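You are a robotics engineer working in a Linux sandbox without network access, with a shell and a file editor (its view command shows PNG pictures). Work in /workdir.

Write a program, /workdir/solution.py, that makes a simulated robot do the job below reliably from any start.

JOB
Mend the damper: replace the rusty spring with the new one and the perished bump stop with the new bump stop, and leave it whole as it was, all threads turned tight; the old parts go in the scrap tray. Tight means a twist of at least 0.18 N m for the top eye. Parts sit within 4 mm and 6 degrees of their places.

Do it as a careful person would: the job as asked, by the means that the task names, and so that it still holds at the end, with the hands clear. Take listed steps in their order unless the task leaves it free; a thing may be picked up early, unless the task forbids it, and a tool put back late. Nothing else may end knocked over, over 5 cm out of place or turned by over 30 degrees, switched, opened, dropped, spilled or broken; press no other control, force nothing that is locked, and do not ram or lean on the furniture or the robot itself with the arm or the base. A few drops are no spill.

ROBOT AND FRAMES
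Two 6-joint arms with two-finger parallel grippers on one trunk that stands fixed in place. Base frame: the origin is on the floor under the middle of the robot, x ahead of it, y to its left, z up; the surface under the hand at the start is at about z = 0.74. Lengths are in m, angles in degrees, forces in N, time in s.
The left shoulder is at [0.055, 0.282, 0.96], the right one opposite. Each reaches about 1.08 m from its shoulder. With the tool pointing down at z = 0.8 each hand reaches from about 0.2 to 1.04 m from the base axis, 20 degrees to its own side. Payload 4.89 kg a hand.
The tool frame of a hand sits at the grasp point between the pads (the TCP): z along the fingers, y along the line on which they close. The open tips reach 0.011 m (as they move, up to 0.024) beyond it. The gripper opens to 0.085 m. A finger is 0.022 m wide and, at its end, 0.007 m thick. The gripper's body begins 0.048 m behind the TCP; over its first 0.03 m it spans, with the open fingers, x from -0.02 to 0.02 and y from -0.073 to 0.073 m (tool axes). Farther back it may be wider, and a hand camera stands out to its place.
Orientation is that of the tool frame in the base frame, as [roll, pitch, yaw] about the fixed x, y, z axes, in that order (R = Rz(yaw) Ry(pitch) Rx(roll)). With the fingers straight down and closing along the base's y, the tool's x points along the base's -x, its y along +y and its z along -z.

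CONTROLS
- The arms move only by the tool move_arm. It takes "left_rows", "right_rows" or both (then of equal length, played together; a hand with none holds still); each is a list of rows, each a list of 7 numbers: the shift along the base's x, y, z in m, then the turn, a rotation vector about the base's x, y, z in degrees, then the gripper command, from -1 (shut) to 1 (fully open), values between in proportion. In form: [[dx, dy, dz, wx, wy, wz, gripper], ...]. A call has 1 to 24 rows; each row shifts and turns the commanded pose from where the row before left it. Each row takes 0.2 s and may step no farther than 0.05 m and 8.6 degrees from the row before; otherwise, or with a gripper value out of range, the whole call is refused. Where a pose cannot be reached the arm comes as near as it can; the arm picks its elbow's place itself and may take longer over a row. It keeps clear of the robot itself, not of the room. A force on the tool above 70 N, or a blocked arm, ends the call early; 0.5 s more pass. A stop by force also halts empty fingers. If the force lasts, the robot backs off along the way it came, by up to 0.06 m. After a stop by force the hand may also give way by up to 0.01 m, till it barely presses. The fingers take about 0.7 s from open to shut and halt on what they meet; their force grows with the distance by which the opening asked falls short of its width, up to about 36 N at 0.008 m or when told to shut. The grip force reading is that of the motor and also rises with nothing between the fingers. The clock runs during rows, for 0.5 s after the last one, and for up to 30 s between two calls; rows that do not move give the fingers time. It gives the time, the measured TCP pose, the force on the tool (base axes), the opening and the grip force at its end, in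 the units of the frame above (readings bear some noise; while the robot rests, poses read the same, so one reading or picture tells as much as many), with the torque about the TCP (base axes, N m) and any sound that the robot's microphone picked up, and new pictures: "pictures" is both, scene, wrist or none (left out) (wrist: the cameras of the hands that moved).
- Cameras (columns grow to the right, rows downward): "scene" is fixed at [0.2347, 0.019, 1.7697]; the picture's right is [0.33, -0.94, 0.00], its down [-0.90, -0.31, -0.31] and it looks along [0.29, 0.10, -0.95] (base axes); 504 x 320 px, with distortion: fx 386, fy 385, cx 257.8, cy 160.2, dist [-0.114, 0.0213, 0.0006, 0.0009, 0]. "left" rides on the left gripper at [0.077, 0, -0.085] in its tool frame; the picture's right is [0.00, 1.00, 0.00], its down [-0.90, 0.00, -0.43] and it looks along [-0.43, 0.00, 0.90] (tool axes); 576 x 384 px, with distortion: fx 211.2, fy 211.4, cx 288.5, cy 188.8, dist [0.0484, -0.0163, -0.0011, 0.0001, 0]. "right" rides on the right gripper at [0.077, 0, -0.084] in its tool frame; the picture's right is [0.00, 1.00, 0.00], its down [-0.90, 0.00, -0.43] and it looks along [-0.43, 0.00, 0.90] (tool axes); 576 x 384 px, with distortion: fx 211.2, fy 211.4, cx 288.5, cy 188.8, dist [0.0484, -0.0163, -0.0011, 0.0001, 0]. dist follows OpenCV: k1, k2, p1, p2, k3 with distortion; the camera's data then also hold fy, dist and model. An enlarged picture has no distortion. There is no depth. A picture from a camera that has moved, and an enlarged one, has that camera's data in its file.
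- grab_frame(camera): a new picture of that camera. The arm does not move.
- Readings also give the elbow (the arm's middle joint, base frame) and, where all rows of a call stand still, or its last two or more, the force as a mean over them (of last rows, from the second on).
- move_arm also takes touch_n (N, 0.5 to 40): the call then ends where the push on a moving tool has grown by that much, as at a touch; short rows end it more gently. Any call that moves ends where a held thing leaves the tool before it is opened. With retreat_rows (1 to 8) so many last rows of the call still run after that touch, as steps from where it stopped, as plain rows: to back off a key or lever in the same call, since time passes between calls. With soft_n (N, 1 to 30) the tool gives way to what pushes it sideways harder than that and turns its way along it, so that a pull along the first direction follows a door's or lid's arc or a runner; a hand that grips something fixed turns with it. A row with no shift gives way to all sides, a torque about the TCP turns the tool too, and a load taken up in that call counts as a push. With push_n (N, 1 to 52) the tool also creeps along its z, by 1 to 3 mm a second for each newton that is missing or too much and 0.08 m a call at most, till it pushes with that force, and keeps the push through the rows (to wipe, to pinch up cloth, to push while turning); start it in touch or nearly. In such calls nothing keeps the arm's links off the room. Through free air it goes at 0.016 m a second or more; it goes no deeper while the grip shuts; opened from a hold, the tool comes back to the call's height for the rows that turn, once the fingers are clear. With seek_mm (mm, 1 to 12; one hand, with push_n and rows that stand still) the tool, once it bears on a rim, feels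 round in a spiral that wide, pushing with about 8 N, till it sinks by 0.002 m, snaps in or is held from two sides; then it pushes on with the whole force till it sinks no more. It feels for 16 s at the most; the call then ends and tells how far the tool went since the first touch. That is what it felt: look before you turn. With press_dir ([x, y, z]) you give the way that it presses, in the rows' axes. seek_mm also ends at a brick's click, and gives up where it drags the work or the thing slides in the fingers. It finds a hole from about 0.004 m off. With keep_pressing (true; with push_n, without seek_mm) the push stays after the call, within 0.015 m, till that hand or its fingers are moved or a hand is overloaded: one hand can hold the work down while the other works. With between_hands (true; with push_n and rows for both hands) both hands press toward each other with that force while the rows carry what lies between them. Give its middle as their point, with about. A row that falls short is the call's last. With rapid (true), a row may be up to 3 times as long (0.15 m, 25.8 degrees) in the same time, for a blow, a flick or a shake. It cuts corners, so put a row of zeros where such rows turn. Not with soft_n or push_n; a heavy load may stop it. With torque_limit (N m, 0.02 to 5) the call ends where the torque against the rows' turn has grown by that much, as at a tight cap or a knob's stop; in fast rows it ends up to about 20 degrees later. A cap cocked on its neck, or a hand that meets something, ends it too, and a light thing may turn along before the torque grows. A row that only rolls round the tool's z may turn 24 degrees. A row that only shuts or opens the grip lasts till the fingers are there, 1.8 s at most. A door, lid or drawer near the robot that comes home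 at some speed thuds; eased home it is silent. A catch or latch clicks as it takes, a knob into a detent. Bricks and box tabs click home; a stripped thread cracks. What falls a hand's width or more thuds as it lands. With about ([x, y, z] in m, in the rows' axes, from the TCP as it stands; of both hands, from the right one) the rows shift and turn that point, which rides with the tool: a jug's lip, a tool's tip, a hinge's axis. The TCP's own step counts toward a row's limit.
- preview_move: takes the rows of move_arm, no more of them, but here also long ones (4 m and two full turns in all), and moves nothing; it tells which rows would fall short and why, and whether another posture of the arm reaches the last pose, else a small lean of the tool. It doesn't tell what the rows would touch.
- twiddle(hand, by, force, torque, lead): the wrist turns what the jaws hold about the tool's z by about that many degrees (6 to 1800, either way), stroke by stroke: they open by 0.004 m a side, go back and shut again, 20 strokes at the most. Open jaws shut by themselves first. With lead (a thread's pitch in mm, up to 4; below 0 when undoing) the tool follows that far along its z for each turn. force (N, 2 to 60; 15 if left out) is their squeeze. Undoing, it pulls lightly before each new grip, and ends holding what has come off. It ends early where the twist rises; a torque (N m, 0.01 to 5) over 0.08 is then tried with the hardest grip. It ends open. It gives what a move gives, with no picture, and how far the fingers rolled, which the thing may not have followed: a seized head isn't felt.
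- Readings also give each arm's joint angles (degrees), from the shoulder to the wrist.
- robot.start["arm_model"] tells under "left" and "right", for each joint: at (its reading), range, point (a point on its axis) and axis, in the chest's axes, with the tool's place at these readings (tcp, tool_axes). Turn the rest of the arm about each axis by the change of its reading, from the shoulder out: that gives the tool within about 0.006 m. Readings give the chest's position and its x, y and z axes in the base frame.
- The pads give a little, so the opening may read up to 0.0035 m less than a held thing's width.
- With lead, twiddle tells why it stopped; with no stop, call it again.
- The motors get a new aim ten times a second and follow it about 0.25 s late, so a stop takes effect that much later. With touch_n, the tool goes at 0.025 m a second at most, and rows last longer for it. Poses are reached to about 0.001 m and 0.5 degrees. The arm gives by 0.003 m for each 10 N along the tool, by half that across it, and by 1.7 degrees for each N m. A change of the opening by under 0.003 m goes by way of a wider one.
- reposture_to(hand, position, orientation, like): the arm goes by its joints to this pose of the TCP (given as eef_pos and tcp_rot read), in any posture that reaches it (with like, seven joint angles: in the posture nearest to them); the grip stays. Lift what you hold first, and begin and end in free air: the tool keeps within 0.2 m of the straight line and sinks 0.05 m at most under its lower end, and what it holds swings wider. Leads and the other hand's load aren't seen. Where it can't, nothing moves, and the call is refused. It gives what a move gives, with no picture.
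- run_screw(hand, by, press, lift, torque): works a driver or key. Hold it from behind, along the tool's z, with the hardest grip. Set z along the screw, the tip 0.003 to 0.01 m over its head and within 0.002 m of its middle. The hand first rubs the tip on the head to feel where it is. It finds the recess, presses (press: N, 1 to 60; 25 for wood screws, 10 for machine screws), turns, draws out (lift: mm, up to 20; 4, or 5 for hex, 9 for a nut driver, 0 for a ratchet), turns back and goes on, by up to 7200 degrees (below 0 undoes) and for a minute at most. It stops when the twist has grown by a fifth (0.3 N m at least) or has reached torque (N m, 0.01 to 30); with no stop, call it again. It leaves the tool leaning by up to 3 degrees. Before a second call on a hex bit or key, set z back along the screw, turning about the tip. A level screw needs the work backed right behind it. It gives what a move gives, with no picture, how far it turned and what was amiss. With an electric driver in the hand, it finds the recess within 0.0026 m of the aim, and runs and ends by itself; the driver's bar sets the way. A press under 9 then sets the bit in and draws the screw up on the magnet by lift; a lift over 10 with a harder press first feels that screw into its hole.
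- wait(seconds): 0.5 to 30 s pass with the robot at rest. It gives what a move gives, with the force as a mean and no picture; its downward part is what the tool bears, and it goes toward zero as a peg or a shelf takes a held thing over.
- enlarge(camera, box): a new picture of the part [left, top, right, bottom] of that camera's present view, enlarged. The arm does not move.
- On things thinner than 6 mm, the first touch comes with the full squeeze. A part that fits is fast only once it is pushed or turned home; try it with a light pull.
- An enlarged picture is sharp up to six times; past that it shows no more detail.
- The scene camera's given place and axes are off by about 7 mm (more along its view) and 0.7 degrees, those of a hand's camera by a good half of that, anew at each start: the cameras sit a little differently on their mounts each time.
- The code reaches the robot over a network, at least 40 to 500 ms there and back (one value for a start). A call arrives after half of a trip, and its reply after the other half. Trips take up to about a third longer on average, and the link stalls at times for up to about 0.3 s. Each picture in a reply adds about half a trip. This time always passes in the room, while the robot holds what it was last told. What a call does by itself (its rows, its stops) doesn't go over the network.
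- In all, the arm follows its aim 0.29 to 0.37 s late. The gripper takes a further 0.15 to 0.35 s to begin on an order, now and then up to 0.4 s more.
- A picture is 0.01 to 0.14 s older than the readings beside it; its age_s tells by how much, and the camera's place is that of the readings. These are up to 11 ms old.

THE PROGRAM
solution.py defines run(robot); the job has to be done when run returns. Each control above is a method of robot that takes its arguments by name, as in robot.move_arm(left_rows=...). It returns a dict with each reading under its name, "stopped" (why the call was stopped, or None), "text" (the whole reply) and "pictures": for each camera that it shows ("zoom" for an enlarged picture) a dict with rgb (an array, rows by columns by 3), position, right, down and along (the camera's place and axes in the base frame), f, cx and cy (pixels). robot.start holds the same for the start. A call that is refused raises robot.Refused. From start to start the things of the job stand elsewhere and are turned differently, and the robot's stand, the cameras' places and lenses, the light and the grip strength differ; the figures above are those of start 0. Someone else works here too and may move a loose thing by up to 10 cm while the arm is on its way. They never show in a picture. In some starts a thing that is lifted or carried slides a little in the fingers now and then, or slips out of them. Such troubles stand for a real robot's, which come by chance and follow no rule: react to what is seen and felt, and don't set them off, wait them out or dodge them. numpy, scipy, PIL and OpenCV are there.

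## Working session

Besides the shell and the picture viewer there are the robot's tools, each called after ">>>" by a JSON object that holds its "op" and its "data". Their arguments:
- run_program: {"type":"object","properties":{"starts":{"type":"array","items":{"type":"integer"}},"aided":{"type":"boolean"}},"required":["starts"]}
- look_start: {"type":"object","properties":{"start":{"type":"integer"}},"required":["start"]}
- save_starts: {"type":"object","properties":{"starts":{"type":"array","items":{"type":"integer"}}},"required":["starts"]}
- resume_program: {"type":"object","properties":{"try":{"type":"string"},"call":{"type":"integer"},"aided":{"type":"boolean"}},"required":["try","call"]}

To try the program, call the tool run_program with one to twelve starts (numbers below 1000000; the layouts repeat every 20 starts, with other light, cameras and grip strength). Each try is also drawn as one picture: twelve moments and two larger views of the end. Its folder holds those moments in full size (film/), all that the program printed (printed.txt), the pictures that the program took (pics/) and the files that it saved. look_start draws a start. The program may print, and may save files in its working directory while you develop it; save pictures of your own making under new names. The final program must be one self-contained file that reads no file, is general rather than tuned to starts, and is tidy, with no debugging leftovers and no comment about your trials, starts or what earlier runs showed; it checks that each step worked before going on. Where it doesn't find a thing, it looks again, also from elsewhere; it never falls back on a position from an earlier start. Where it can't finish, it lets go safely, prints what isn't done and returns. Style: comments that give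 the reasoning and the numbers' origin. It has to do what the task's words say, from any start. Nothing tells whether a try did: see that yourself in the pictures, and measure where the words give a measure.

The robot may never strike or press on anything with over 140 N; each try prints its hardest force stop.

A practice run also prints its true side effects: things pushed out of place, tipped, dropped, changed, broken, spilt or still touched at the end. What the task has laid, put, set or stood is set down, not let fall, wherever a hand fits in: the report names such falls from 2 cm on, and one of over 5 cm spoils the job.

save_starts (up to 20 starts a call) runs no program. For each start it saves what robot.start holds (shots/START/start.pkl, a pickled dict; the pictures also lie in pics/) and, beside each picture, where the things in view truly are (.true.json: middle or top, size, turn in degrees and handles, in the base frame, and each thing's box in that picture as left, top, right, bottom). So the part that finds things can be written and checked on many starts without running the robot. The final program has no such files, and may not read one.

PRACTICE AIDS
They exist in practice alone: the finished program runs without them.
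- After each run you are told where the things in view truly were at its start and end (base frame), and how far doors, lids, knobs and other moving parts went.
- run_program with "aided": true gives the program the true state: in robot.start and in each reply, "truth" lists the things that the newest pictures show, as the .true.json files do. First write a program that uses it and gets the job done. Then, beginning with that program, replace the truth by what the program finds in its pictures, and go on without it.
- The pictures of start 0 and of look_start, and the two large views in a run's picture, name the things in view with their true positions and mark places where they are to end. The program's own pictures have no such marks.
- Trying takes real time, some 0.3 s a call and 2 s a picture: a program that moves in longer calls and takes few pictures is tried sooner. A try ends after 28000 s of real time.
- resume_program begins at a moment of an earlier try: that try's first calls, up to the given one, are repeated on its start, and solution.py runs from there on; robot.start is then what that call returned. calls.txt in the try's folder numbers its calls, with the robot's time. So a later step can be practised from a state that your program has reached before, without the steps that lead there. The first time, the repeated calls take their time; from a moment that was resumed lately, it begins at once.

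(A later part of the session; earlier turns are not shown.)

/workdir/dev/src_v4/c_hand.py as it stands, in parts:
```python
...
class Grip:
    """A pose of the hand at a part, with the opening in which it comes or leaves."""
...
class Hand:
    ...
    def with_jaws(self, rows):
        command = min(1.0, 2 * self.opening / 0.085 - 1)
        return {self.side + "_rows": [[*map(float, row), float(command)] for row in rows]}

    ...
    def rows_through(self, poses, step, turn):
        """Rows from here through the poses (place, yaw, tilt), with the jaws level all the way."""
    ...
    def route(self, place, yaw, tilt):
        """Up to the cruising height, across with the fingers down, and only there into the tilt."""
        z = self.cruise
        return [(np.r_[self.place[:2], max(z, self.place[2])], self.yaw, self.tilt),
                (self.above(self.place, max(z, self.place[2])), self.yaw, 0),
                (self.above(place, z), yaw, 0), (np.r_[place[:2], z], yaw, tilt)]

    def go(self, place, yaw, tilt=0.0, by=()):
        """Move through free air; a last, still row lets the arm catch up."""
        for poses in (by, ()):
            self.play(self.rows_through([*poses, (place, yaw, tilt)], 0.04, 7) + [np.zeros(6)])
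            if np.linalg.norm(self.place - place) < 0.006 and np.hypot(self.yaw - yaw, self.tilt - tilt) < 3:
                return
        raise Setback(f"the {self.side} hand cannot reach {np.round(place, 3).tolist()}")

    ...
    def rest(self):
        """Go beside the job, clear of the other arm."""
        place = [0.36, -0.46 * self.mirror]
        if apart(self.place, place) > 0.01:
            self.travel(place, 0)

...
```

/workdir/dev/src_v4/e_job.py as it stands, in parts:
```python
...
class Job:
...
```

```bash
cd /workdir && cat src/c_hand.py
```

```text
# --------------------------------------------------------------------------------------------
# One hand
# --------------------------------------------------------------------------------------------

WRIST = 0.242       # from the TCP back to where the last two joints' axes meet
ARM_RADIUS = 0.07   # covers the housings of the wrist's joints
TILTS = (-60, 45)   # beyond these the hand's body or its camera meets the bench before a short part


@dataclass
class Grip:
    """A pose of the hand at a part, with the opening in which it comes or leaves."""
    place: np.ndarray
    yaw: float
    tilt: float
    opening: float
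    cost: float = 0.0       # the clearance that is worth giving up to avoid it
    plain: bool = True      # the part can be delivered in this grip
    down_tilt: float = 0.0  # the tilt at which the part is to be set down again
    down_yaw: float = 90.0  # and the best yaw for that

    @property
    def axes(self):
        return aim(self.yaw, self.tilt)


class Load:
    """A part as it sits in the fingers."""

    def __init__(self, part, grip):
        self.part, self.grip = part, grip
        self.pieces = [(piece - grip.place) @ grip.axes for piece in part.placed(part.pose)]
        self.middle = (part.pose[:3] - grip.place) @ grip.axes
        self.up = part.up @ grip.axes
        self.skin = (part.skin_at(part.pose) - grip.place) @ grip.axes
        self.length = np.linalg.norm(self.skin, axis=1).max()      # how far it may hang under the TCP

    def release(self, spot, floor, yaw, cost=0.0):
        """The grip in which its middle is over `spot` and it rests at the height `floor`."""
        axes = aim(yaw, self.grip.down_tilt)
        place = np.r_[spot[:2] - axes[:2] @ self.middle, floor - (np.vstack(self.pieces) @ axes[2]).min()]
        return Grip(place, yaw, self.grip.down_tilt, self.grip.opening - 0.004, cost)


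class Hand:
    """Moves are planned from the last reading, so small errors of the arm do not add up."""

    def __init__(self, robot, side, bench):
        self.robot, self.side, self.bench = robot, side, bench
        self.mirror = 1 if side == "right" else -1
        self.shoulder = np.array([0.055, -0.282 * self.mirror])
        # The last joint's +-175 degrees leave these yaws anywhere over this part of the bench.
        self.least_yaw, self.most_yaw = sorted((-120 * self.mirror, 168 * self.mirror))
        self.mount = np.r_[np.zeros(6), np.ones(3)]
        self.reference = None   # one calibrated view, with the hand's place and axes then
        self.axis = None        # the damper's axis as this arm reads it
        self.load = None
        self.model = {name: np.array(value) for name, value in robot.start["arm_model"][side].items()}
        self.note(robot.start)
        self.opening = self.width

    # ---- Moving ----

    @property
    def cruise(self):
        """The height at which the fingers pass over the eye, and their load over the rod."""
        return self.bench.z + max(0.28, ROD_TOP + 0.01 + SLIDE + (self.load.length if self.load else 0))

    def note(self, reply):
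        self.place = np.array(reply[self.side + "_eef_pos"])
        self.axes = Rotation.from_euler("xyz", reply[self.side + "_tcp_rot"], degrees=True).as_matrix()
        self.width = reply[self.side + "_grip_width"]
        self.twist = reply[self.side + "_torque"][2]
        middle = (self.least_yaw + self.most_yaw) / 2
        self.yaw = middle + wrap(np.degrees(np.arctan2(-self.axes[0, 1], self.axes[1, 1])) - middle)
        self.tilt = np.degrees(np.arctan2(self.axes[:, 2] @ heading(self.yaw), -self.axes[2, 2]))

    def yaws(self, yaw=0.0, period=15):
        """The yaws within the wrist's range that differ from `yaw` by a multiple of `period`."""
        return np.arange(self.least_yaw + (yaw - self.least_yaw) % period, self.most_yaw, period)

    def with_jaws(self, rows):
        command = min(1.0, 2 * self.opening / 0.085 - 1)
        return {self.side + "_rows": [[*map(float, row), float(command)] for row in rows]}

    def play(self, rows, **options):
        """Run rows of shifts and turns. True if a touch or a torque limit ended them."""
        for first in range(0, len(rows), 24):
            reply = self.robot.move_arm(**self.with_jaws(rows[first:first + 24]), **options)
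            self.note(reply)
            stopped = reply["stopped"] or ""
            if self.load and ("left the tool" in stopped or self.width < 0.012):    # no part is that thin
                part, self.load = self.load.part, None
                raise Setback(f"the {part.name} slipped out of the fingers")
            if stopped and (not options or "passed its limit" in stopped):
                raise Setback(f"the {self.side} hand was stopped: {stopped}")
            if stopped:
                return True
        return False

    def rows_through(self, poses, step, turn):
        """Rows from here through the poses (place, yaw, tilt), with the jaws level all the way."""
        rows, axes = [], self.axes
        poses = [np.r_[pose] for pose in ((self.place, self.yaw, self.tilt), *poses)]
        for start, end in zip(poses, poses[1:]):
            change = end - start
            count = int(max(np.linalg.norm(change[:3]) / step, np.linalg.norm(change[3:]) / turn)) + 1
            for pose in np.linspace(start, end, count + 1)[1:]:
                before, axes = axes, aim(*pose[3:])
                turned = Rotation.from_matrix(axes @ before.T).as_rotvec(degrees=True)
                rows.append(np.r_[change[:3] / count, turned])
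        return rows

    def above(self, place, z):
        """The point at height z nearest to a place that the arm reaches with the fingers down."""
        reach = 0.77 - 0.45 * (z - 1.02)        # from the joints' ranges, less a margin
        way = place[:2] - self.shoulder
        return np.r_[self.shoulder + way * min(1, reach / np.linalg.norm(way)), z]

    def serves(self, place):
        """Whether the hand gets over a place with ease, and without crowding the other arm."""
        return apart(self.above(place, self.cruise), place) < 0.001 and place[1] * self.mirror < 0.2

    def route(self, place, yaw, tilt):
        """Up to the cruising height, across with the fingers down, and only there into the tilt."""
        z = self.cruise
        return [(np.r_[self.place[:2], max(z, self.place[2])], self.yaw, self.tilt),
                (self.above(self.place, max(z, self.place[2])), self.yaw, 0),
                (self.above(place, z), yaw, 0), (np.r_[place[:2], z], yaw, tilt)]

    def go(self, place, yaw, tilt=0.0, by=()):
        """Move through free air; a last, still row lets the arm catch up."""
        for poses in (by, ()):
            self.play(self.rows_through([*poses, (place, yaw, tilt)], 0.04, 7) + [np.zeros(6)])
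            if np.linalg.norm(self.place - place) < 0.006 and np.hypot(self.yaw - yaw, self.tilt - tilt) < 3:
                return
        raise Setback(f"the {self.side} hand cannot reach {np.round(place, 3).tolist()}")

    def travel(self, place, yaw, tilt=0.0):
        """Go to the cruising height over a place."""
        *by, end = self.route(place, yaw, tilt)
        self.go(*end, by=by)

    def rest(self):
        """Go beside the job, clear of the other arm."""
        place = [0.36, -0.46 * self.mirror]
        if apart(self.place, place) > 0.01:
            self.travel(place, 0)

    def can_reach(self, grip):
        if apart(grip.place - 0.2 * grip.axes[:, 2], self.shoulder) > 0.87:     # the wrist is too far
            return False
        poses = self.route(grip.place, grip.yaw, grip.tilt) + [(grip.place, grip.yaw, grip.tilt)]
        return "fall short" not in self.robot.preview_move(**self.with_jaws(self.rows_through(poses, 0.2, 45)))["text"]

    def arm_clearance(self, points, grip):
        """The least distance of the forearm and the wrist from the points, with the hand in a grip."""
        model = self.model
        back = np.array([[0], [WRIST]])

        def chain(turns):
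            """The joints, the TCP and the middle of the wrist after these turns, in radians."""
            joints = np.vstack([model["point"], model["tcp"] - back * model["tool_axes"][2]])
            for number in reversed(range(len(turns))):
                turn = Rotation.from_rotvec(turns[number] * model["axis"][number])
                joints[number + 1:] = turn.apply(joints[number + 1:] - joints[number]) + joints[number]
            return joints + self.robot.start["chest position"]

        goal = grip.place - back * grip.axes[:, 2]
        turns = least_squares(lambda turns: np.r_[(chain(turns)[-2:] - goal).ravel(), 1e-3 * turns], np.zeros(6)).x
        joints = chain(turns)[[3, 4, 5, -1]]        # from the elbow on
        middles = np.linspace(joints[:-1], joints[1:], 20).reshape(-1, 3)
        return KDTree(middles).query(points)[0].min() - ARM_RADIUS

    def settle(self, place, yaw, tilt=0.0):
        """Work off the arm's backlash; the gain under 1 keeps it from hunting."""
        for _ in range(3):
            turn = Rotation.from_matrix(aim(yaw, tilt) @ self.axes.T).as_rotvec(degrees=True)
            if np.abs(place - self.place).max() < 0.0005 and np.abs(turn).max() < 0.4:
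                return
            self.play([0.7 * np.r_[place - self.place, turn]])

    def to_height(self, z, step=0.04, **options):
        """Move straight up or down. True if a touch ended it."""
        count = int(abs(z - self.place[2]) / step) + 1
        return self.play([np.r_[UP * (z - self.place[2]) / count, 0, 0, 0]] * count, **options)

    def feel_to(self, z, force=3):
        """The same, slowly; 3 N is five times the noise of the force reading."""
        return self.to_height(z, 0.005, touch_n=force)

    def lift(self, z):
        """Slowly up. False if it is held back again and again by 15 N."""
        return not all(self.feel_to(z, 15) for _ in range(3))

    def roll(self, angle, rise=0.0, step=22.5, **options):
        """Turn a hand that points down by `angle` of yaw. True if the torque limit ended it."""
        count = int(abs(angle) / step) + 1
        return self.play([np.r_[UP * rise, -self.axes[:, 2] * angle] / count] * count, **options)

    def seek(self):
        """Feel round for the hole with the part that bears on a rim."""
        self.play([np.zeros(6)] * 3, push_n=8, seek_mm=5)

    def jaws(self, opening):
        """Set the opening; 0 grips. Opening lets go of the load."""
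        self.opening = opening
        if opening:
            self.load = None
        self.play([np.zeros(6)])

    # ---- Looking ----

    def in_front(self):
        """The fingers and their load, which hide the bench from the camera."""
        pieces = finger_outline(self.width) + (self.load.pieces if self.load else [])
        return [piece @ self.axes.T + self.place for piece in pieces]

    def calibrate(self, centre):
        """Six looks at a place, turned about all three axes so that each error of the mount shows.
        Returns the views, and the points in space that they share."""
        shots = []
        self.travel(centre - [0.04, 0, 0], 0)
        for x, y, z, yaw, tilt in ((-0.05, 0, 0.38, 0, 0), (-0.06, 0.08, 0.31, -10, 20),
                                   (-0.04, 0.05, 0.32, -65, 0), (-0.05, 0, 0.31, 0, -18),
                                   (-0.04, -0.06, 0.32, 65, 0), (-0.06, -0.1, 0.31, 10, 20)):
            self.go(centre + [x, y * self.mirror, z], yaw * self.mirror, tilt)
            shots.append((self.robot.grab_frame(camera=self.side)["pictures"][self.side], self.in_front()))
        self.mount, points = find_mount([picture for picture, _ in shots])
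        views = [View(picture, self.mount, fingers) for picture, fingers in shots]
        self.reference = (views[-1], self.place, self.axes)
        return views, points

    def look(self, box=None):
        """The camera's whole view, or a box of it enlarged."""
        if box is None:
            picture = self.robot.grab_frame(camera=self.side)["pictures"][self.side]
        else:
            picture = self.robot.enlarge(camera=self.side, box=box)["pictures"]["zoom"]
        return View(picture, self.mount, self.in_front())

    def look_at(self, place, reach):
        """A view enlarged so far that the ball of this reach round a place fills it."""
        view, origin, axes = self.reference
        ball = place[:3] + reach * np.array([euler(yaw, pitch)[:, 2] for yaw in range(0, 360, 30) for pitch in (60, 90)])
        size = np.array(view.seen.shape[::-1])
        pixels = np.clip(view.project((ball - self.place) @ self.axes @ axes.T + origin), 0, size)
        half = size / 2 * max((np.ptp(pixels, axis=0) / size).max(), 1 / 6)     # sharp up to six times
        middle = np.clip((pixels.min(0) + pixels.max(0)) / 2, half, size - half)
        return self.look([int(round(edge)) for edge in np.r_[middle - half, middle + half]])

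    def look_closely(self, thing):
        return self.look_at(thing.pose, np.hypot(thing.radius, thing.height / 2) + 0.015)

    def vantage_points(self, place):
        """Go to two poses, a quarter turn apart, from which a place lies clear of the fingers."""
        for yaw in sorted((-45, 45), key=lambda yaw: abs(yaw - self.yaw)):
            spot = np.maximum(place[:2] - 0.03 * heading(yaw)[:2], [0.33, -1])
            self.travel(self.above(spot, self.cruise), yaw)
            yield

    # ---- Gripping ----

    def grips_on(self, part):
        """The ways to take a loose part. In any but a plain one it has to be set down again first."""
        yaw, pitch, spin = part.pose[3:]
        pinch = part.pose[:3] + axis_of(part.pose) * (min(part.hold, 0.7 * part.height) - part.height / 2)
        skin = part.skin_at(part.pose)
        floor = np.vstack(part.placed(part.pose))[:, 2].min()
        is_round = pitch % 180 == 0 and not part.keyed
        for turned, tilt in itertools.product(self.yaws(0 if is_round else yaw), range(-45, 46, 15)):
            axes = aim(turned, tilt)
            if pitch == 0 and tilt == 0:
                place = np.r_[pinch[:2], floor + part.hold]
            else:
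                place = pinch - 0.012 * axes[:, 2]
                tips = fingertip(part.width) * -axes[2, 2] + 0.011 * abs(axes[2, 0])
                place[2] = max(place[2], floor + 0.002 + tips)
            local = (skin - place) @ axes
            width = 2 * np.abs(local[np.abs(local[:, 0]) < 0.02, 1]).max(initial=0.009)
            to_foot = 0 if is_round else wrap(turned - yaw - 180)
            cost, plain, down_tilt, down_yaw = self.sequel(part, to_foot, tilt)
            for room in (0.022, 0.012):
                if width + room < 0.085:
                    extra = (0.022 - room) / 4 + 2e-5 * abs(turned - self.yaw) + 3e-5 * abs(tilt)
                    yield Grip(place, turned, tilt, width + room, cost + extra, plain, down_tilt, down_yaw)

    def sequel(self, part, to_foot, tilt):
        """What a grip is good for, as the last four fields of a Grip. `to_foot` is the angle between
        the hand's heading and the way in which a lying part's foot points."""
        pitch, skew = part.pose[4], abs(wrap(to_foot, 180))
        square = skew < 1
        if part.worn and (square or part.height < 0.03) or square and pitch == tilt == 0:
            return 0.0, True, tilt, 90 * self.mirror
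        if pitch == 0:
            return 0.008 + 1e-4 * min(skew, 90 - skew), False, tilt, 90 * self.mirror
        # Heading for its foot, the hand rights a part by tilting back; heading for its top, forward.
        # What is upside down is laid on its side, and righted at the next grip.
        upright = tilt - pitch if abs(to_foot) < 90 else tilt + pitch
        down_tilt = np.clip(upright, *TILTS)
        if square and (abs(upright - down_tilt) < 5 or pitch == 180 and tilt == 30):
            # Tilted far, the arm reaches the bench only with the fingers pointing away from the robot.
            return 0.008 + 3e-5 * abs(upright - down_tilt), False, down_tilt, 160 * self.mirror * (down_tilt < 0)
        # Otherwise it is laid down as it is, in the open, with its foot pointing away.
        return 0.02 + 1e-4 * min(skew, 90 - skew), False, tilt, 90 * round(to_foot / 90)
```

```bash
cd /workdir && cat src/a_geometry.py; ls runs | tail -20; ls runs/038*162*
```

```text
"""Mend the damper: exchange its spring and its bump stop.

The card behind the damper gives the stack on the rod, from below: bump stop, spring, spring
guide, shroud, top eye. The right hand unscrews the eye and stands eye, shroud and guide on the
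bench; the left hand lays the two old parts in the tray; the right hand stacks everything up again
and screws the eye tight.

Things are found by fitting their outline to the pixels of their colour in the hand cameras'
pictures. Nothing is taken to be where it was left: each part is looked at before it is gripped,
and looked at or felt after it is let go.

Lengths are in m and angles in degrees, unless a comment says mm.
"""
import heapq
import itertools
from dataclasses import dataclass
from functools import partial

import cv2
import numpy as np
from scipy import ndimage
from scipy.optimize import least_squares, minimize
from scipy.spatial import KDTree
from scipy.spatial.transform import Rotation


class Trouble(Exception):
    """The job cannot go on; the message says why."""


class Setback(Trouble):
    """A step has failed, but may be tried again."""


class NoRoom(Setback):
    """This hand cannot get at the part."""


# --------------------------------------------------------------------------------------------
# Geometry
# --------------------------------------------------------------------------------------------

UP = np.array([0.0, 0.0, 1.0])
SIDES = 24          # corners of a round outline
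BENCH = 0.74        # its stated height
TRAY_FLOOR = 0.004  # over the bench
ROD_TOP = 0.199     # over the bench
SLIDE = 0.045       # the deepest grip, and so the farthest that a part can slide down in the fingers
OWN_AREA = 0.33     # round the damper; the things of the neighbouring jobs lie beyond it
MOVED = 0.13        # someone may move a loose thing by 0.1, and it may topple


def euler(yaw, pitch=0.0, spin=0.0):
    return Rotation.from_euler("ZYZ", [yaw, pitch, spin], degrees=True).as_matrix()


def aim(yaw, tilt=0.0):
    """Tool axes with level jaws; the fingers lean from straight down toward `yaw` by `tilt`."""
    return euler(yaw, -tilt) @ np.diag([-1.0, 1.0, -1.0])


def heading(yaw):
    return euler(yaw)[:, 0]


def axis_of(pose):
    return euler(*pose[3:5])[:, 2]


def wrap(angle, period=360.0):
    return (angle + period / 2) % period - period / 2


def apart(a, b):
    """Level distance of two points."""
    return float(np.hypot(a[0] - b[0], a[1] - b[1]))


def lathe(*profile):
    """Points of a convex round piece from its (height, radius) pairs in mm."""
    return slab(*[(z, radius, radius, radius) for z, radius in profile])


def slab(*profile):
    """Points of a convex piece from its (height, half length, half width, corner radius) in mm."""
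    angles = (np.arange(SIDES) + 0.5) * 2 * np.pi / SIDES
    return np.array([[np.sign(np.cos(a)) * (x - corner) + corner * np.cos(a),
                      np.sign(np.sin(a)) * (y - corner) + corner * np.sin(a), z]
                     for z, x, y, corner in profile for a in angles]) / 1000


def walls(piece):
    """Points about 6 mm apart on the side walls of a piece."""
    rings = piece.reshape(-1, SIDES, 3)
    rings = np.linspace(rings, np.roll(rings, 1, axis=1), 32, axis=2).reshape(len(rings), -1, 3)
    points = np.linspace(rings[1:], rings[:-1], 24).reshape(-1, 3)
    return points[np.unique(np.round(points / 0.006), axis=0, return_index=True)[1]]


@dataclass(eq=False)
class Thing:
    """A rigid thing. Its pose is [x, y, z of its middle, yaw, pitch, spin], or None if unknown."""
    name: str
    colour: str
    pieces: list            # convex point sets, z along the thing's axis
    width: float = 0.0      # across the jaws
    seat: float = 0.0       # height of its foot over the bench when it is on the damper
    hold: float = 0.0       # height of the TCP over its foot in the grip from above
    rests: tuple = ()       # the (pitch, spin) pairs in which it can lie, besides standing
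    keyed: bool = False     # its yaw matters
    worn: bool = False      # it goes in the tray, whichever way up
    gaps: float = 0.0       # between its coils, through which the bench shows
    probe: float = None     # an opening in which the fingertips bear on its top but not on its foot

    def __post_init__(self):
        self.pose = None
        self.up = UP            # the way in which its top is known to point; zeros after a tumble
        self.height = max(piece[:, 2].max() for piece in self.pieces)
        self.pieces = [piece - UP * self.height / 2 for piece in self.pieces]
        self.radius = max(np.hypot(piece[:, 0], piece[:, 1]).max() for piece in self.pieces)
        self.skin = np.vstack([walls(piece) for piece in self.pieces])

    def placed(self, pose):
        turn = euler(*pose[3:])
        return [piece @ turn.T + pose[:3] for piece in self.pieces]

    def skin_at(self, pose):
        return self.skin @ euler(*pose[3:]).T + pose[:3]

    def spans(self, places, margin=0.0):
        """Whether the places lie within the box that the thing covers on the bench."""
        if self.pose is None:
            return False
        turn = euler(self.pose[3])[:2, :2]
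        outline, local = np.vstack(self.placed(self.pose))[:, :2] @ turn, np.asarray(places)[..., :2] @ turn
        return np.all((outline.min(0) - margin < local) & (local < outline.max(0) + margin), axis=-1)

    def resting(self, place, floor, yaw=0.0, pitch=0.0, spin=0.0):
        """The pose over `place` in which its lowest point is at the height `floor`."""
        pose = np.array([place[0], place[1], 0.0, yaw, pitch, spin])
        pose[2] = floor - np.vstack(self.placed(pose))[:, 2].min()
        return pose


def make_parts():
    """The loose parts. Outlines and seats are measured in side views of the damper.

    The grips are deep, so that a part may slide a little; the fingertips, which reach 22 to 24 mm
    beyond the TCP, stay just clear of what it rests on. The eye is held by its two flats.
    """
    stop = [lathe((0, 11), (6.8, 11), (8.6, 9.6)), lathe((8.6, 9.6), (10.8, 10.5), (15.3, 10.5), (20, 7.4))]
    spring = lathe((0, 17.5), (118, 17.5))
    ring = lathe((-9, 13.5), (9, 13.5))[:, [0, 2, 1]] + UP * 0.0285
    on_side, upside_down = (90, 0), (180, 0)
    leaning = (77, 0)       # one end on a small part or on the tray's rim
    return (
        Thing("top eye", "steel", [lathe((0, 11.5), (3, 11.5)), lathe((3, 8), (17, 8)), ring],
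              0.018, 0.1915, 0.030, ((86, 0), (94, 90)), keyed=True),
        Thing("shroud", "blue", [lathe((0, 22), (72, 22), (76, 20.5), (77.5, 17))],
              0.044, 0.114, 0.056, (on_side, upside_down), probe=0.0),
        Thing("spring guide", "cream", [lathe((0, 12), (8, 12)), lathe((8, 18), (17, 18))],
              0.036, 0.172, 0.031, (on_side, upside_down, (53, 0)), probe=0.031),
        Thing("rusty spring", "rust", [spring], 0.035, 0.062, 0.098, (on_side, leaning), worn=True, gaps=0.007),
        Thing("old bump stop", "brown", stop, 0.022, 0.135, 0.026, (on_side,), worn=True),
        Thing("new spring", "steel", [spring], 0.035, 0.062, 0.098, (on_side, leaning), gaps=0.007),
        Thing("new bump stop", "orange", stop, 0.022, 0.135, 0.026, (on_side, upside_down)),
    )


def make_fixtures():
    """The tray; the base plate; and the bare damper: clevis and spring seat, body, rod, two bolts."""
    tray = Thing("scrap tray", "yellow", [slab((0, 103, 53, 10), (30, 105, 55, 10))], keyed=True)
    plate = Thing("base plate", "red", [slab((0, 49, 39, 1), (6, 49, 39, 1))])
    bolts = [lathe((6, 8), (13, 8)) + [x, 0, 0] for x in (-0.0375, 0.0375)]
    damper = Thing("damper", "steel", [lathe((0, 26), (62, 21)), lathe((62, 12), (135, 12)),
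                                       lathe((135, 4), (1000 * ROD_TOP, 4)), *bolts])
    return tray, plate, damper


def fingertip(opening):
    """How far the fingertips reach beyond the TCP; the linkage draws them back as it opens."""
    return np.interp(opening, [0.022, 0.036, 0.044, 0.065, 0.085],
                     [0.0239, 0.0229, 0.0221, 0.0176, 0.0107])


def finger_outline(opening):
    """Convex pieces, in tool axes, that cover the fingers as their own camera sees them."""
    tip, inner = fingertip(opening), opening / 2 - 0.001
    pieces = [np.array(list(itertools.product((-0.03, 0.03), (-0.08, 0.08), (-0.052, -0.07))))]
    for side in (-1, 1):
        sections = [[[x, side * y, z] for x in (-half, half) for y in (near, far)]
                    for half, near, far, z in (
                        (0.012, inner, inner + 0.010, tip + 0.001),
                        (0.014, inner, inner + 0.018, tip - 0.037),
                        (0.021, 0.005, max(inner + 0.041, 0.06), -0.062))]
        pieces += [np.vstack(sections[:2]), np.vstack(sections[1:])]
    return pieces


def hand_clearance(points, place, axes, opening):
    """The least distance of the hand from the points, at `place` and on its way straight down."""
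    tip, half = fingertip(opening), opening / 2
    boxes = np.array([      # x from, x to, half of y, z from, z to, in tool axes
        (-0.011, 0.011, half + 0.008, -0.015, tip),                 # fingertips and what is between
        (-0.013, 0.013, half + 0.017, -0.030, tip - 0.018),         # roots of the fingers
        (-0.020, 0.020, half + 0.032, -0.050, tip - 0.036),         # links
        (-0.020, 0.020, 0.062 + 0.13 * opening, -0.095, -0.045),    # knuckles and palm
        (-0.040, 0.040, 0.050, -0.190, -0.080),                     # body
        (-0.058, 0.000, 0.012, -0.190, -0.080),                     # the bulge opposite the camera
        (0.030, 0.097, 0.030, -0.125, -0.076),                      # camera
        (-0.050, 0.050, 0.050, -0.300, -0.190)])                    # flange
    low = np.c_[boxes[:, 0], -boxes[:, 2], boxes[:, 3]][:, None]
    high = np.c_[boxes[:, 1], boxes[:, 2], boxes[:, 4]][:, None]
    least = np.inf
    for height in (0, 0.02, 0.05, 0.09, 0.14):
        local = (points[points[:, 2] > place[2] + height - 0.04] - place - UP * height) @ axes
        least = np.maximum(low - local, local - high).max(axis=2).min(initial=least)
    return least


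037_start141
037_start144
037_start145
037_start146
037_start147
037_start148
037_start149
037_start150
037_start151
037_start152
037_start153
037_start154
038_start155
038_start156
038_start157
038_start158
038_start159
038_start160
038_start161
038_start162
calls.txt
film
film.png
log.pkl
moves.txt
out.txt
pics
printed.txt
solution.py
```

```bash
cd /workdir && cat dev/harness.py && cat dev/drops.py && sed -n 330,362p runs/038_start162/calls.txt | cut -c1-220
```

```text
# ======================= dev harness (not part of the final program) =======================
import sys,pickle,time,traceback
TN={'top eye':'top eye','shroud':'blue shroud','spring guide':'spring guide','rusty spring':'rusty spring','old bump stop':'perished bump stop','new spring':'new spring','new bump stop':'new bump stop','scrap tray':'scrap tray'}
TRUTH={};LOG=[];NOW=[0.0,0];STACK=[]
np.set_printoptions(precision=1,suppress=True,linewidth=200)
def say(*a): print(f'{NOW[0]:6.1f} #{NOW[1]:<4d}'+' '*len(STACK),*a)
class Proxy:
    def __init__(s,r): s._r=r;s.start=r.start;s.Refused=r.Refused;s.eat(r.start)
    def eat(s,rep):
        if 't' in rep: NOW[0]=rep['t']
        for t in rep.get('truth') or []:
            if 'centre' in t and t['name'] in TN.values():
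                o=TRUTH.get(t['name']);held=[TN[h.load.part.name] for h in HANDS if h.load]
                if o and t['name'] not in held and not o.get('held') and np.linalg.norm(np.subtract(o['centre'],t['centre']))>0.006: say('MOVED',t['name'],o['centre'],t['centre'],'tilt',t['tilt'])
                TRUTH[t['name']]=dict(t,held=t['name'] in held)
    def __getattr__(s,n):
        f=getattr(s._r,n)
        def g(**k):
            rep=f(**k);NOW[1]+=1;s.eat(rep);s.rep=rep
            if n=='move_arm':
                sd='right' if 'right_rows' in k else 'left';R=np.array(k[sd+'_rows']);o={a:b for a,b in k.items() if 'rows' not in a}
                print(f"#{NOW[1]} {sd[0]} n{len(R)} d{R[:,:3].sum(0)*1e3} w{R[:,3:6].sum(0)} g{(R[-1,6]+1)*42.5:.0f} {o or ''} -> p{np.array(rep[sd+'_eef_pos'])*1e3} r{rep[sd+'_tcp_rot']} F{rep[sd+'_force']} T{rep[sd+'_torque']} w{rep[sd+'_grip_width']*1e3:.1f} {(rep['stopped'] or '')[:50]}",file=MOVES)
                t=' | '.join(l for l in rep['text'].split('\n') if not l.startswith(('left_','right_','chest','t:','right joints','left joints')))
                t=t if not t.startswith('stops so far') or '|' in t else ''
                if t and 'as was asked' not in t and 'torque grew' not in t: say('>>',t[:230])
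            return rep
        return g
HANDS=[];MOVES=open('moves.txt','w',buffering=1) if 'sv' not in sys.modules else None
def err(thing):
    t=TRUTH.get(TN.get(thing.name))
    if thing.pose is None: return 'none'
    if not t: return str(thing.pose)
    s=f"err {(thing.pose[:3]-t['centre'])*1e3} rest {thing.pose[4:]} tilt {t['tilt']}"
    if thing.keyed: s+=f" yaw {wrap(thing.pose[3]-t['yaw']-(90 if 'tray' in thing.name else 0),180):.1f}"
    return s
def fmt(x):
    if isinstance(x,Thing): return x.name
    if isinstance(x,Hand): return x.side
    if isinstance(x,Grip): return f'G({x.place*1e3} y{x.yaw:.0f} t{x.tilt:.0f} o{x.opening*1e3:.0f} d{x.down_tilt:.0f} p{int(x.plain)})'
    if isinstance(x,(float,np.floating)): return f'{x:.4f}'
    if isinstance(x,(bool,np.bool_,int,str)): return str(x)
    return ''
def hook(cls,name,pre=False,post=None):
    f=getattr(cls,name)
    def g(self,*a,**k):
        label=name+' '+' '.join(filter(None,map(fmt,a)))
        if pre: say('>',label)
        STACK.append(name);t0=time.process_time()
        try: r=f(self,*a,**k)
        finally: STACK.pop()
        x=post(self,r,*a) if post else ''
        if x is not None: say(label,'->',fmt(r),x,f'cpu {time.process_time()-t0:.1f}' if time.process_time()-t0>3 else '')
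        return r
    setattr(cls,name,g)
hook(Job,'feel_way_up',post=lambda s,r,h,t:err(t)+f' up {t.up}')
hook(Job,'drag',True,post=lambda s,r,h,t:err(t))
for n in('move','survey','make_room','check_tray','withdraw'): hook(Job,n,True,lambda *a:None)
hook(Job,'find_damper',post=lambda s,r:err(s.shroud))
hook(Job,'measure_axis',post=lambda s,r,h:err(s.eye))
hook(Job,'search',post=lambda s,r,h,t,*a:err(t)+' q '+QUAL[0])
hook(Job,'confirm',post=lambda s,r,h,t:None if r else err(t)+' q '+QUAL[0])
hook(Job,'feel_top')
hook(Job,'thread_on',post=lambda s,r,h,*a:f'xy {(h.place[:2]-h.axis)*1e3}')
hook(Job,'recover')
hook(Job,'take',post=lambda s,r,h,t:f'w {h.width}')
hook(Job,'tighten',post=lambda s,r,h:f'yaw {h.yaw:.1f} T {h.twist}')
hook(Job,'turn_in',post=lambda s,r,h,y:f'yaw {h.yaw:.1f} T {h.twist} z {h.place[2]}' if r else None)
hook(Bench,'choose')
hook(Bench,'candidates',post=lambda s,r,t,*a:str([np.r_[p[:2]*1e3,p[3:]].round().tolist() for p in r[:4]])+' true '+str(TRUTH.get(TN[t.name],{}).get('centre')))
hook(Bench,'doubtful',post=lambda s,r,*a:'; '.join(t.name+' '+err(t) for t in r) or None)
QUAL=[0];_poses=Bench.poses
def poses(s,e,p):
    r=_poses(s,e,p);QUAL[0]=' '.join(f'{q:.2f}@{int(x[4])}' for x,q in r[:3]);return r
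Bench.poses=poses
hook(Bench,'in_place',post=lambda s,r,t,v:None if r or 'doubtful' in STACK else err(t))
_vinit=View.__init__
def vinit(v,p,mount,fingers=()):
    q=dict(p);q['rgb']=cv2.imencode('.png',p['rgb'])[1];B=JOB[0].bench;s=min(HANDS,key=lambda h:np.linalg.norm(h.place-p['position']))
    LOG.append(dict(tag='/'.join(STACK),call=NOW[1],hand=s.side,pic=q,truth=s.robot.rep.get('truth'),mount=mount,fingers=[f.astype(np.float32) for f in fingers],p=s.place,axes=s.axes,w=s.width,
        poses={t.name:t.pose.copy() for t in B.known()},card=B.card,z=B.z,cells=(B.clutter,B.open_cells)))
    _vinit(v,p,mount,fingers)
View.__init__=vinit
JOB=[];_init=Job.__init__
def init(s,r): _init(s,r);JOB[:]=[s];HANDS[:]=[s.right,s.left]
Job.__init__=init
_run=run
def run(robot):
    out=sys.stdout;sys.stdout=open('out.txt','w',buffering=1)
    try: _run(Proxy(robot))
    except Exception: traceback.print_exc(file=sys.stdout)
    finally:
        pickle.dump(LOG,open('log.pkl','wb'));say('end');sys.stdout=out
        print(''.join(l.replace('Going on after a setback: ','') for l in open('out.txt') if l[:1].isalpha())[-260:])


# ---- recovery practice (dev only): let go of parts during carries. DROPS = {name: [first carry, second carry]} ----
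TRIES=60
RNG=np.random.default_rng(SEED);SINCE=[0]
def drop(job,hand,part):
    B=job.bench;D=B.damper.pose[:2]
    r=np.random.default_rng(int(RNG.integers(1e6))+int(abs(hand.mount[3])*1e8))
    to=D+(np.array([r.uniform(-.08,.05),r.uniform(-.2,-.08)]) if hand.side=='right' else np.array([r.uniform(-.08,.05),r.uniform(.08,.18)]))
    if apart(hand.place,D)>.05: hand.travel(to,hand.yaw);to=D
    hand.to_height(hand.cruise)
    rows=hand.rows_through([(np.r_[to,hand.cruise],hand.yaw,hand.tilt)],.04,7)+[np.zeros(6)]*4
    k=int(r.integers(0,max(1,len(rows)-6)));c=min(1,2*(hand.width+.008)/.085-1)
    at=hand.place
    rep=hand.robot.move_arm(**{hand.side+'_rows':[[*map(float,x),float(c) if i>=k else -1.] for i,x in enumerate(rows)]});hand.note(rep)
    say('FORCED DROP',part.name,'from',(at[:2]-D)*1e3,'to',(to-D)*1e3,'row',k,'of',len(rows)-4,'D',D*1e3)
    SINCE[0]=0;hand.load=None;hand.robot.wait(seconds=2);raise Setback(f'the {part.name} was dropped')
_move=Job.move;SEENP={};_take=Job.take
def take(job,h,p):
    SINCE[0]+=1
    if SINCE[0]>14: raise Trouble('dev: too many takes')
    return _take(job,h,p)
Job.take=take
def move(job,hand,part,deliver,alone=False):
    if alone: return _move(job,hand,part,deliver,alone)
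    SINCE[0]=0;i=SEENP[part.name]=SEENP.get(part.name,-1)+1
    left=[(DROPS.get(part.name,[])+[0,0,0])[min(i,2)]]
    def d(h,p):
        if left[0]: left[0]-=1;drop(job,h,p)
        return deliver(h,p)
    _move(job,hand,part,d if left[0] else deliver)
    if STOP_AFTER==(part.name,i): raise Trouble('dev: done')
Job.move=move
330 608.6 s move_arm
331 609.6 s move_arm
332 609.6 s enlarge
333 611.5 s move_arm
334 614.1 s move_arm
335 614.3 s preview_move
336 619.9 s move_arm
337 621.2 s move_arm
338 621.3 s grab_frame
339 622.8 s move_arm
340 623.8 s move_arm
341 629.3 s move_arm
342 630.7 s move_arm
343 633.7 s move_arm
344 635.2 s move_arm
345 637.2 s move_arm
346 642.4 s move_arm
347 642.5 s enlarge
348 646.7 s move_arm
349 646.8 s enlarge
350 648.8 s move_arm
351 648.9 s enlarge
352 653.1 s move_arm
353 653.2 s enlarge
354 653.6 s preview_move
355 653.7 s preview_move
356 653.8 s preview_move
357 653.8 s preview_move
358 656.8 s move_arm
359 656.9 s grab_frame
360 658.6 s move_arm
361 662.4 s move_arm
362 662.4 s enlarge
```

View /workdir/runs/038_start162/film.png

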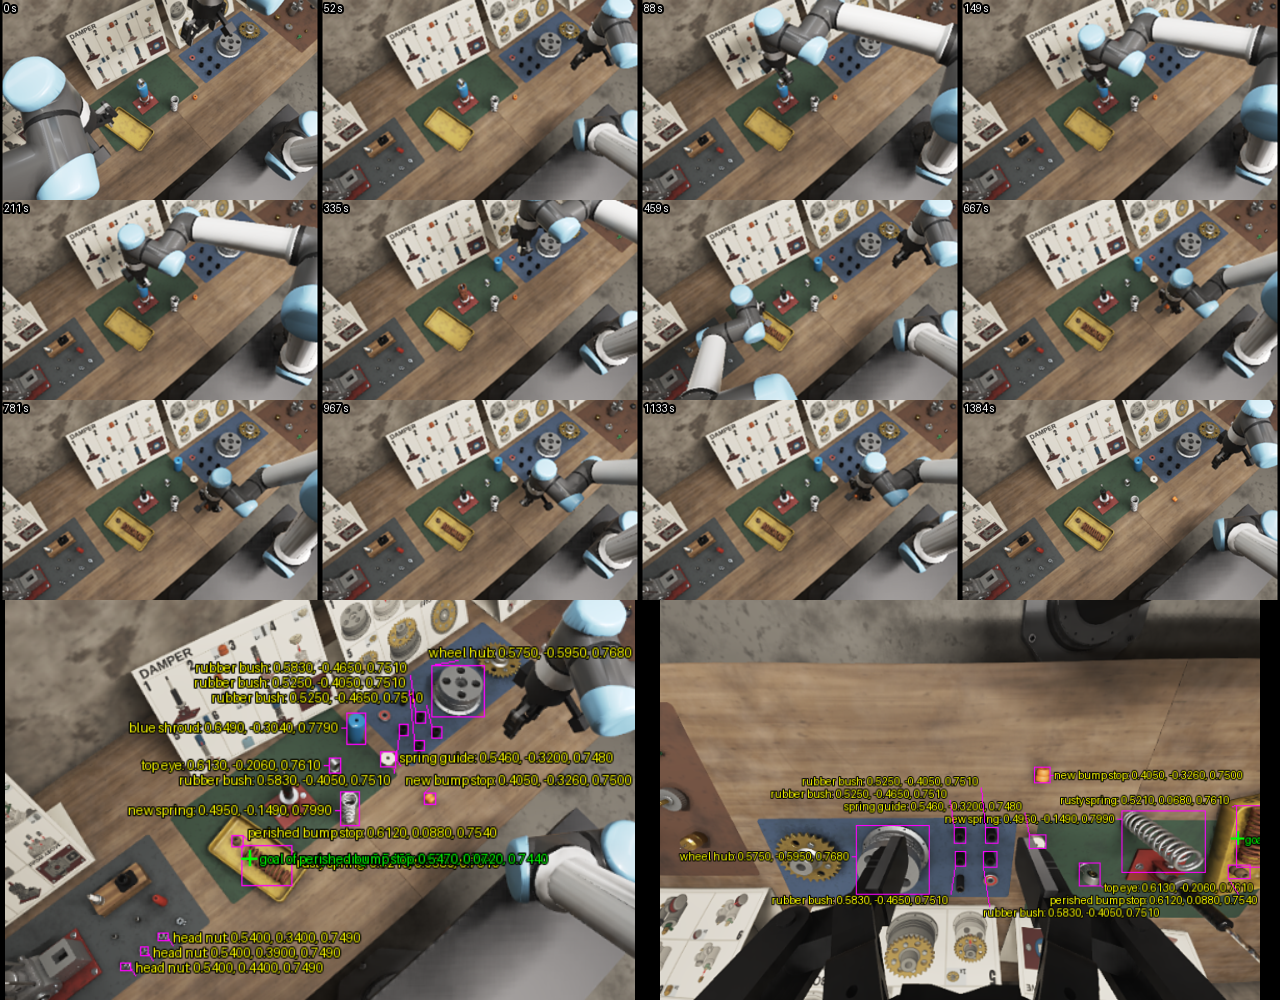

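```bash
cd /workdir && cat dev/build.sh && cat > /tmp/reach.py <<'EOF'
def run(robot):
    job=Job(robot);h=job.right;job.left.rest();h.go(np.array([.45,-.25,1.02]),0)
    seen=set()
    for yaw,tilt in ((0,30),(0,45),(160,-45),(160,-60),(-30,30),(45,30)):
        print('yaw',yaw,'tilt',tilt)
        for y in (-.36,-.28,-.2,-.1,0.):
            row=''
            for x in (.36,.39,.42,.45,.48,.52):
                g=Grip(np.array([x,y,.77]),yaw,tilt,.04)
                poses=h.route(g.place,g.yaw,g.tilt)+[(g.place,g.yaw,g.tilt)]
                t=robot.preview_move(**h.with_jaws(h.rows_through(poses,.2,45)))['text']
                ok='fall short' not in t
                row+='.' if ok else 'X'
                if not ok and (yaw,tilt) not in seen: seen.add((yaw,tilt));msg=t[:420]
            print('  ',y,row)
        if (yaw,tilt) in seen: print(msg)
EOF
cat src/a_geometry.py src/b_vision.py src/c_hand.py src/d_bench.py src/e_job.py /tmp/reach.py > solution.py
```

```text
#!/bin/bash
# build.sh [final | extra files]
cd /workdir
if [ "$1" = final ]; then cat src/[a-e]_*.py > solution.py; else cat src/[a-e]_*.py dev/harness.py "$@" > solution.py; fi
python -c "import ast;ast.parse(open('solution.py').read())" && wc -l solution.py
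```

>>> {"op": "run_program", "data": {"starts": [162], "aided": true}}

```text
start 162: the program ran to its end; ended at 20 s after 182 calls; force stops 0; side effects: none; picture: runs/039_start162/film.png
truly, at the start (base frame, m): new bump stop middle [0.473, -0.261, 0.75], turned -21.0 degrees; new spring middle [0.495, -0.149, 0.799], turned 111.0 degrees; blue shroud middle [0.605, -0.065, 0.893], turned -90.0 degrees; top eye middle [0.605, -0.065, 0.952], turned -90.0 degrees; rusty spring middle [0.605, -0.065, 0.861], turned -90.0 degrees; scrap top [0.547, 0.072, 0.744], turned -75.0 degrees
truly, at the end (base frame, m): new bump stop middle [0.473, -0.261, 0.75], turned -21.0 degrees; new spring middle [0.495, -0.149, 0.799], turned 111.0 degrees; blue shroud middle [0.605, -0.065, 0.893], turned -90.0 degrees; top eye middle [0.605, -0.065, 0.952], turned -90.0 degrees; rusty spring middle [0.605, -0.065, 0.861], turned -90.0 degrees; scrap top [0.547, 0.072, 0.744], turned -75.0 degrees; rubber bush middle [0.525, -0.405, 0.751], turned -90.0 degrees; head nut middle [0.54, 0.44, 0.749], turned -90.0 degrees; head nut middle [0.54, 0.39, 0.749], turned -90.0 degrees; rubber bush middle [0.583, -0.405, 0.751], turned -90.0 degrees; head nut middle [0.54, 0.34, 0.749], turned -90.0 degrees; rubber bush middle [0.525, -0.465, 0.751], turned -90.0 degrees; head nut middle [0.54, 0.29, 0.749], turned -90.0 degrees; rubber bush middle [0.583, -0.465, 0.751], turned -90.0 degrees; wheel bearing middle [0.645, -0.4, 0.745], turned -90.0 degrees; plug cap middle [0.605, 0.3, 0.764], turned -90.0 degrees
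yaw 0 tilt 30
   -0.36 XXX...
   -0.28 XX....
   -0.2 ......
   -0.1 ......
   0.0 ......
right hand would fall short: row 5, 6 (row 5: the arm would meet the robot's body; short by 0.053 m and 0.0 degrees; no clear posture reaches the last pose from here; it does with the tool turned by [-9.0, 11.0, -5.0] degrees about the base axes)
yaw 0 tilt 45
   -0.36 XXXXX.
   -0.28 XXXX..
   -0.2 X.....
   -0.1 ......
   0.0 ......
right hand would fall short: row 6, 7 (row 6: the arm would meet the robot's body; short by 0.119 m and 0.0 degrees; no clear posture reaches the last pose from here; it does with the tool turned by [-8.0, 11.0, -7.0] degrees about the base axes)
yaw 160 tilt -45
   -0.36 XXXX..
   -0.28 XX....
   -0.2 ......
   -0.1 ......
   0.0 ......
right hand would fall short: row 9, 10 (row 9: the arm would meet the robot's body; short by 0.112 m and 0.0 degrees; no clear posture reaches the last pose from here; it does with the tool turned by [-11.0, -7.0, -7.0] degrees about the base axes)
yaw 160 tilt -60
   -0.36 XXXX..
   -0.28 XXXX..
   -0.2 XXXX..
   -0.1 XXXX..
   0.0 XXX...
right hand would fall short: row 8, 9, 10 (row 8: the arm would meet the robot's body; short by 0.0 m and 12.0 degrees; no clear posture reaches the last pose from here; it does with the tool turned by [-9.0, -8.0, -9.0] degrees about the base axes)
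yaw -30 tilt 30
   -0.36 XX....
   -0.28 ......
   -0.2 ......
   -0.1 ......
   0.0 ......
right hand would fall short: row 5, 6 (row 5: the arm would meet the robot's body; short by 0.021 m and 0.0 degrees; another posture of the arm reaches the last pose)
yaw 45 tilt 30
   -0.36 XXX...
   -0.28 XXX...
   -0.2 X.....
   -0.1 ......
   0.0 ......
right hand would fall short: row 7 (row 7: the arm would meet the robot's body; short by 0.119 m and 0.0 degrees; another posture of the arm reaches the last pose)
```

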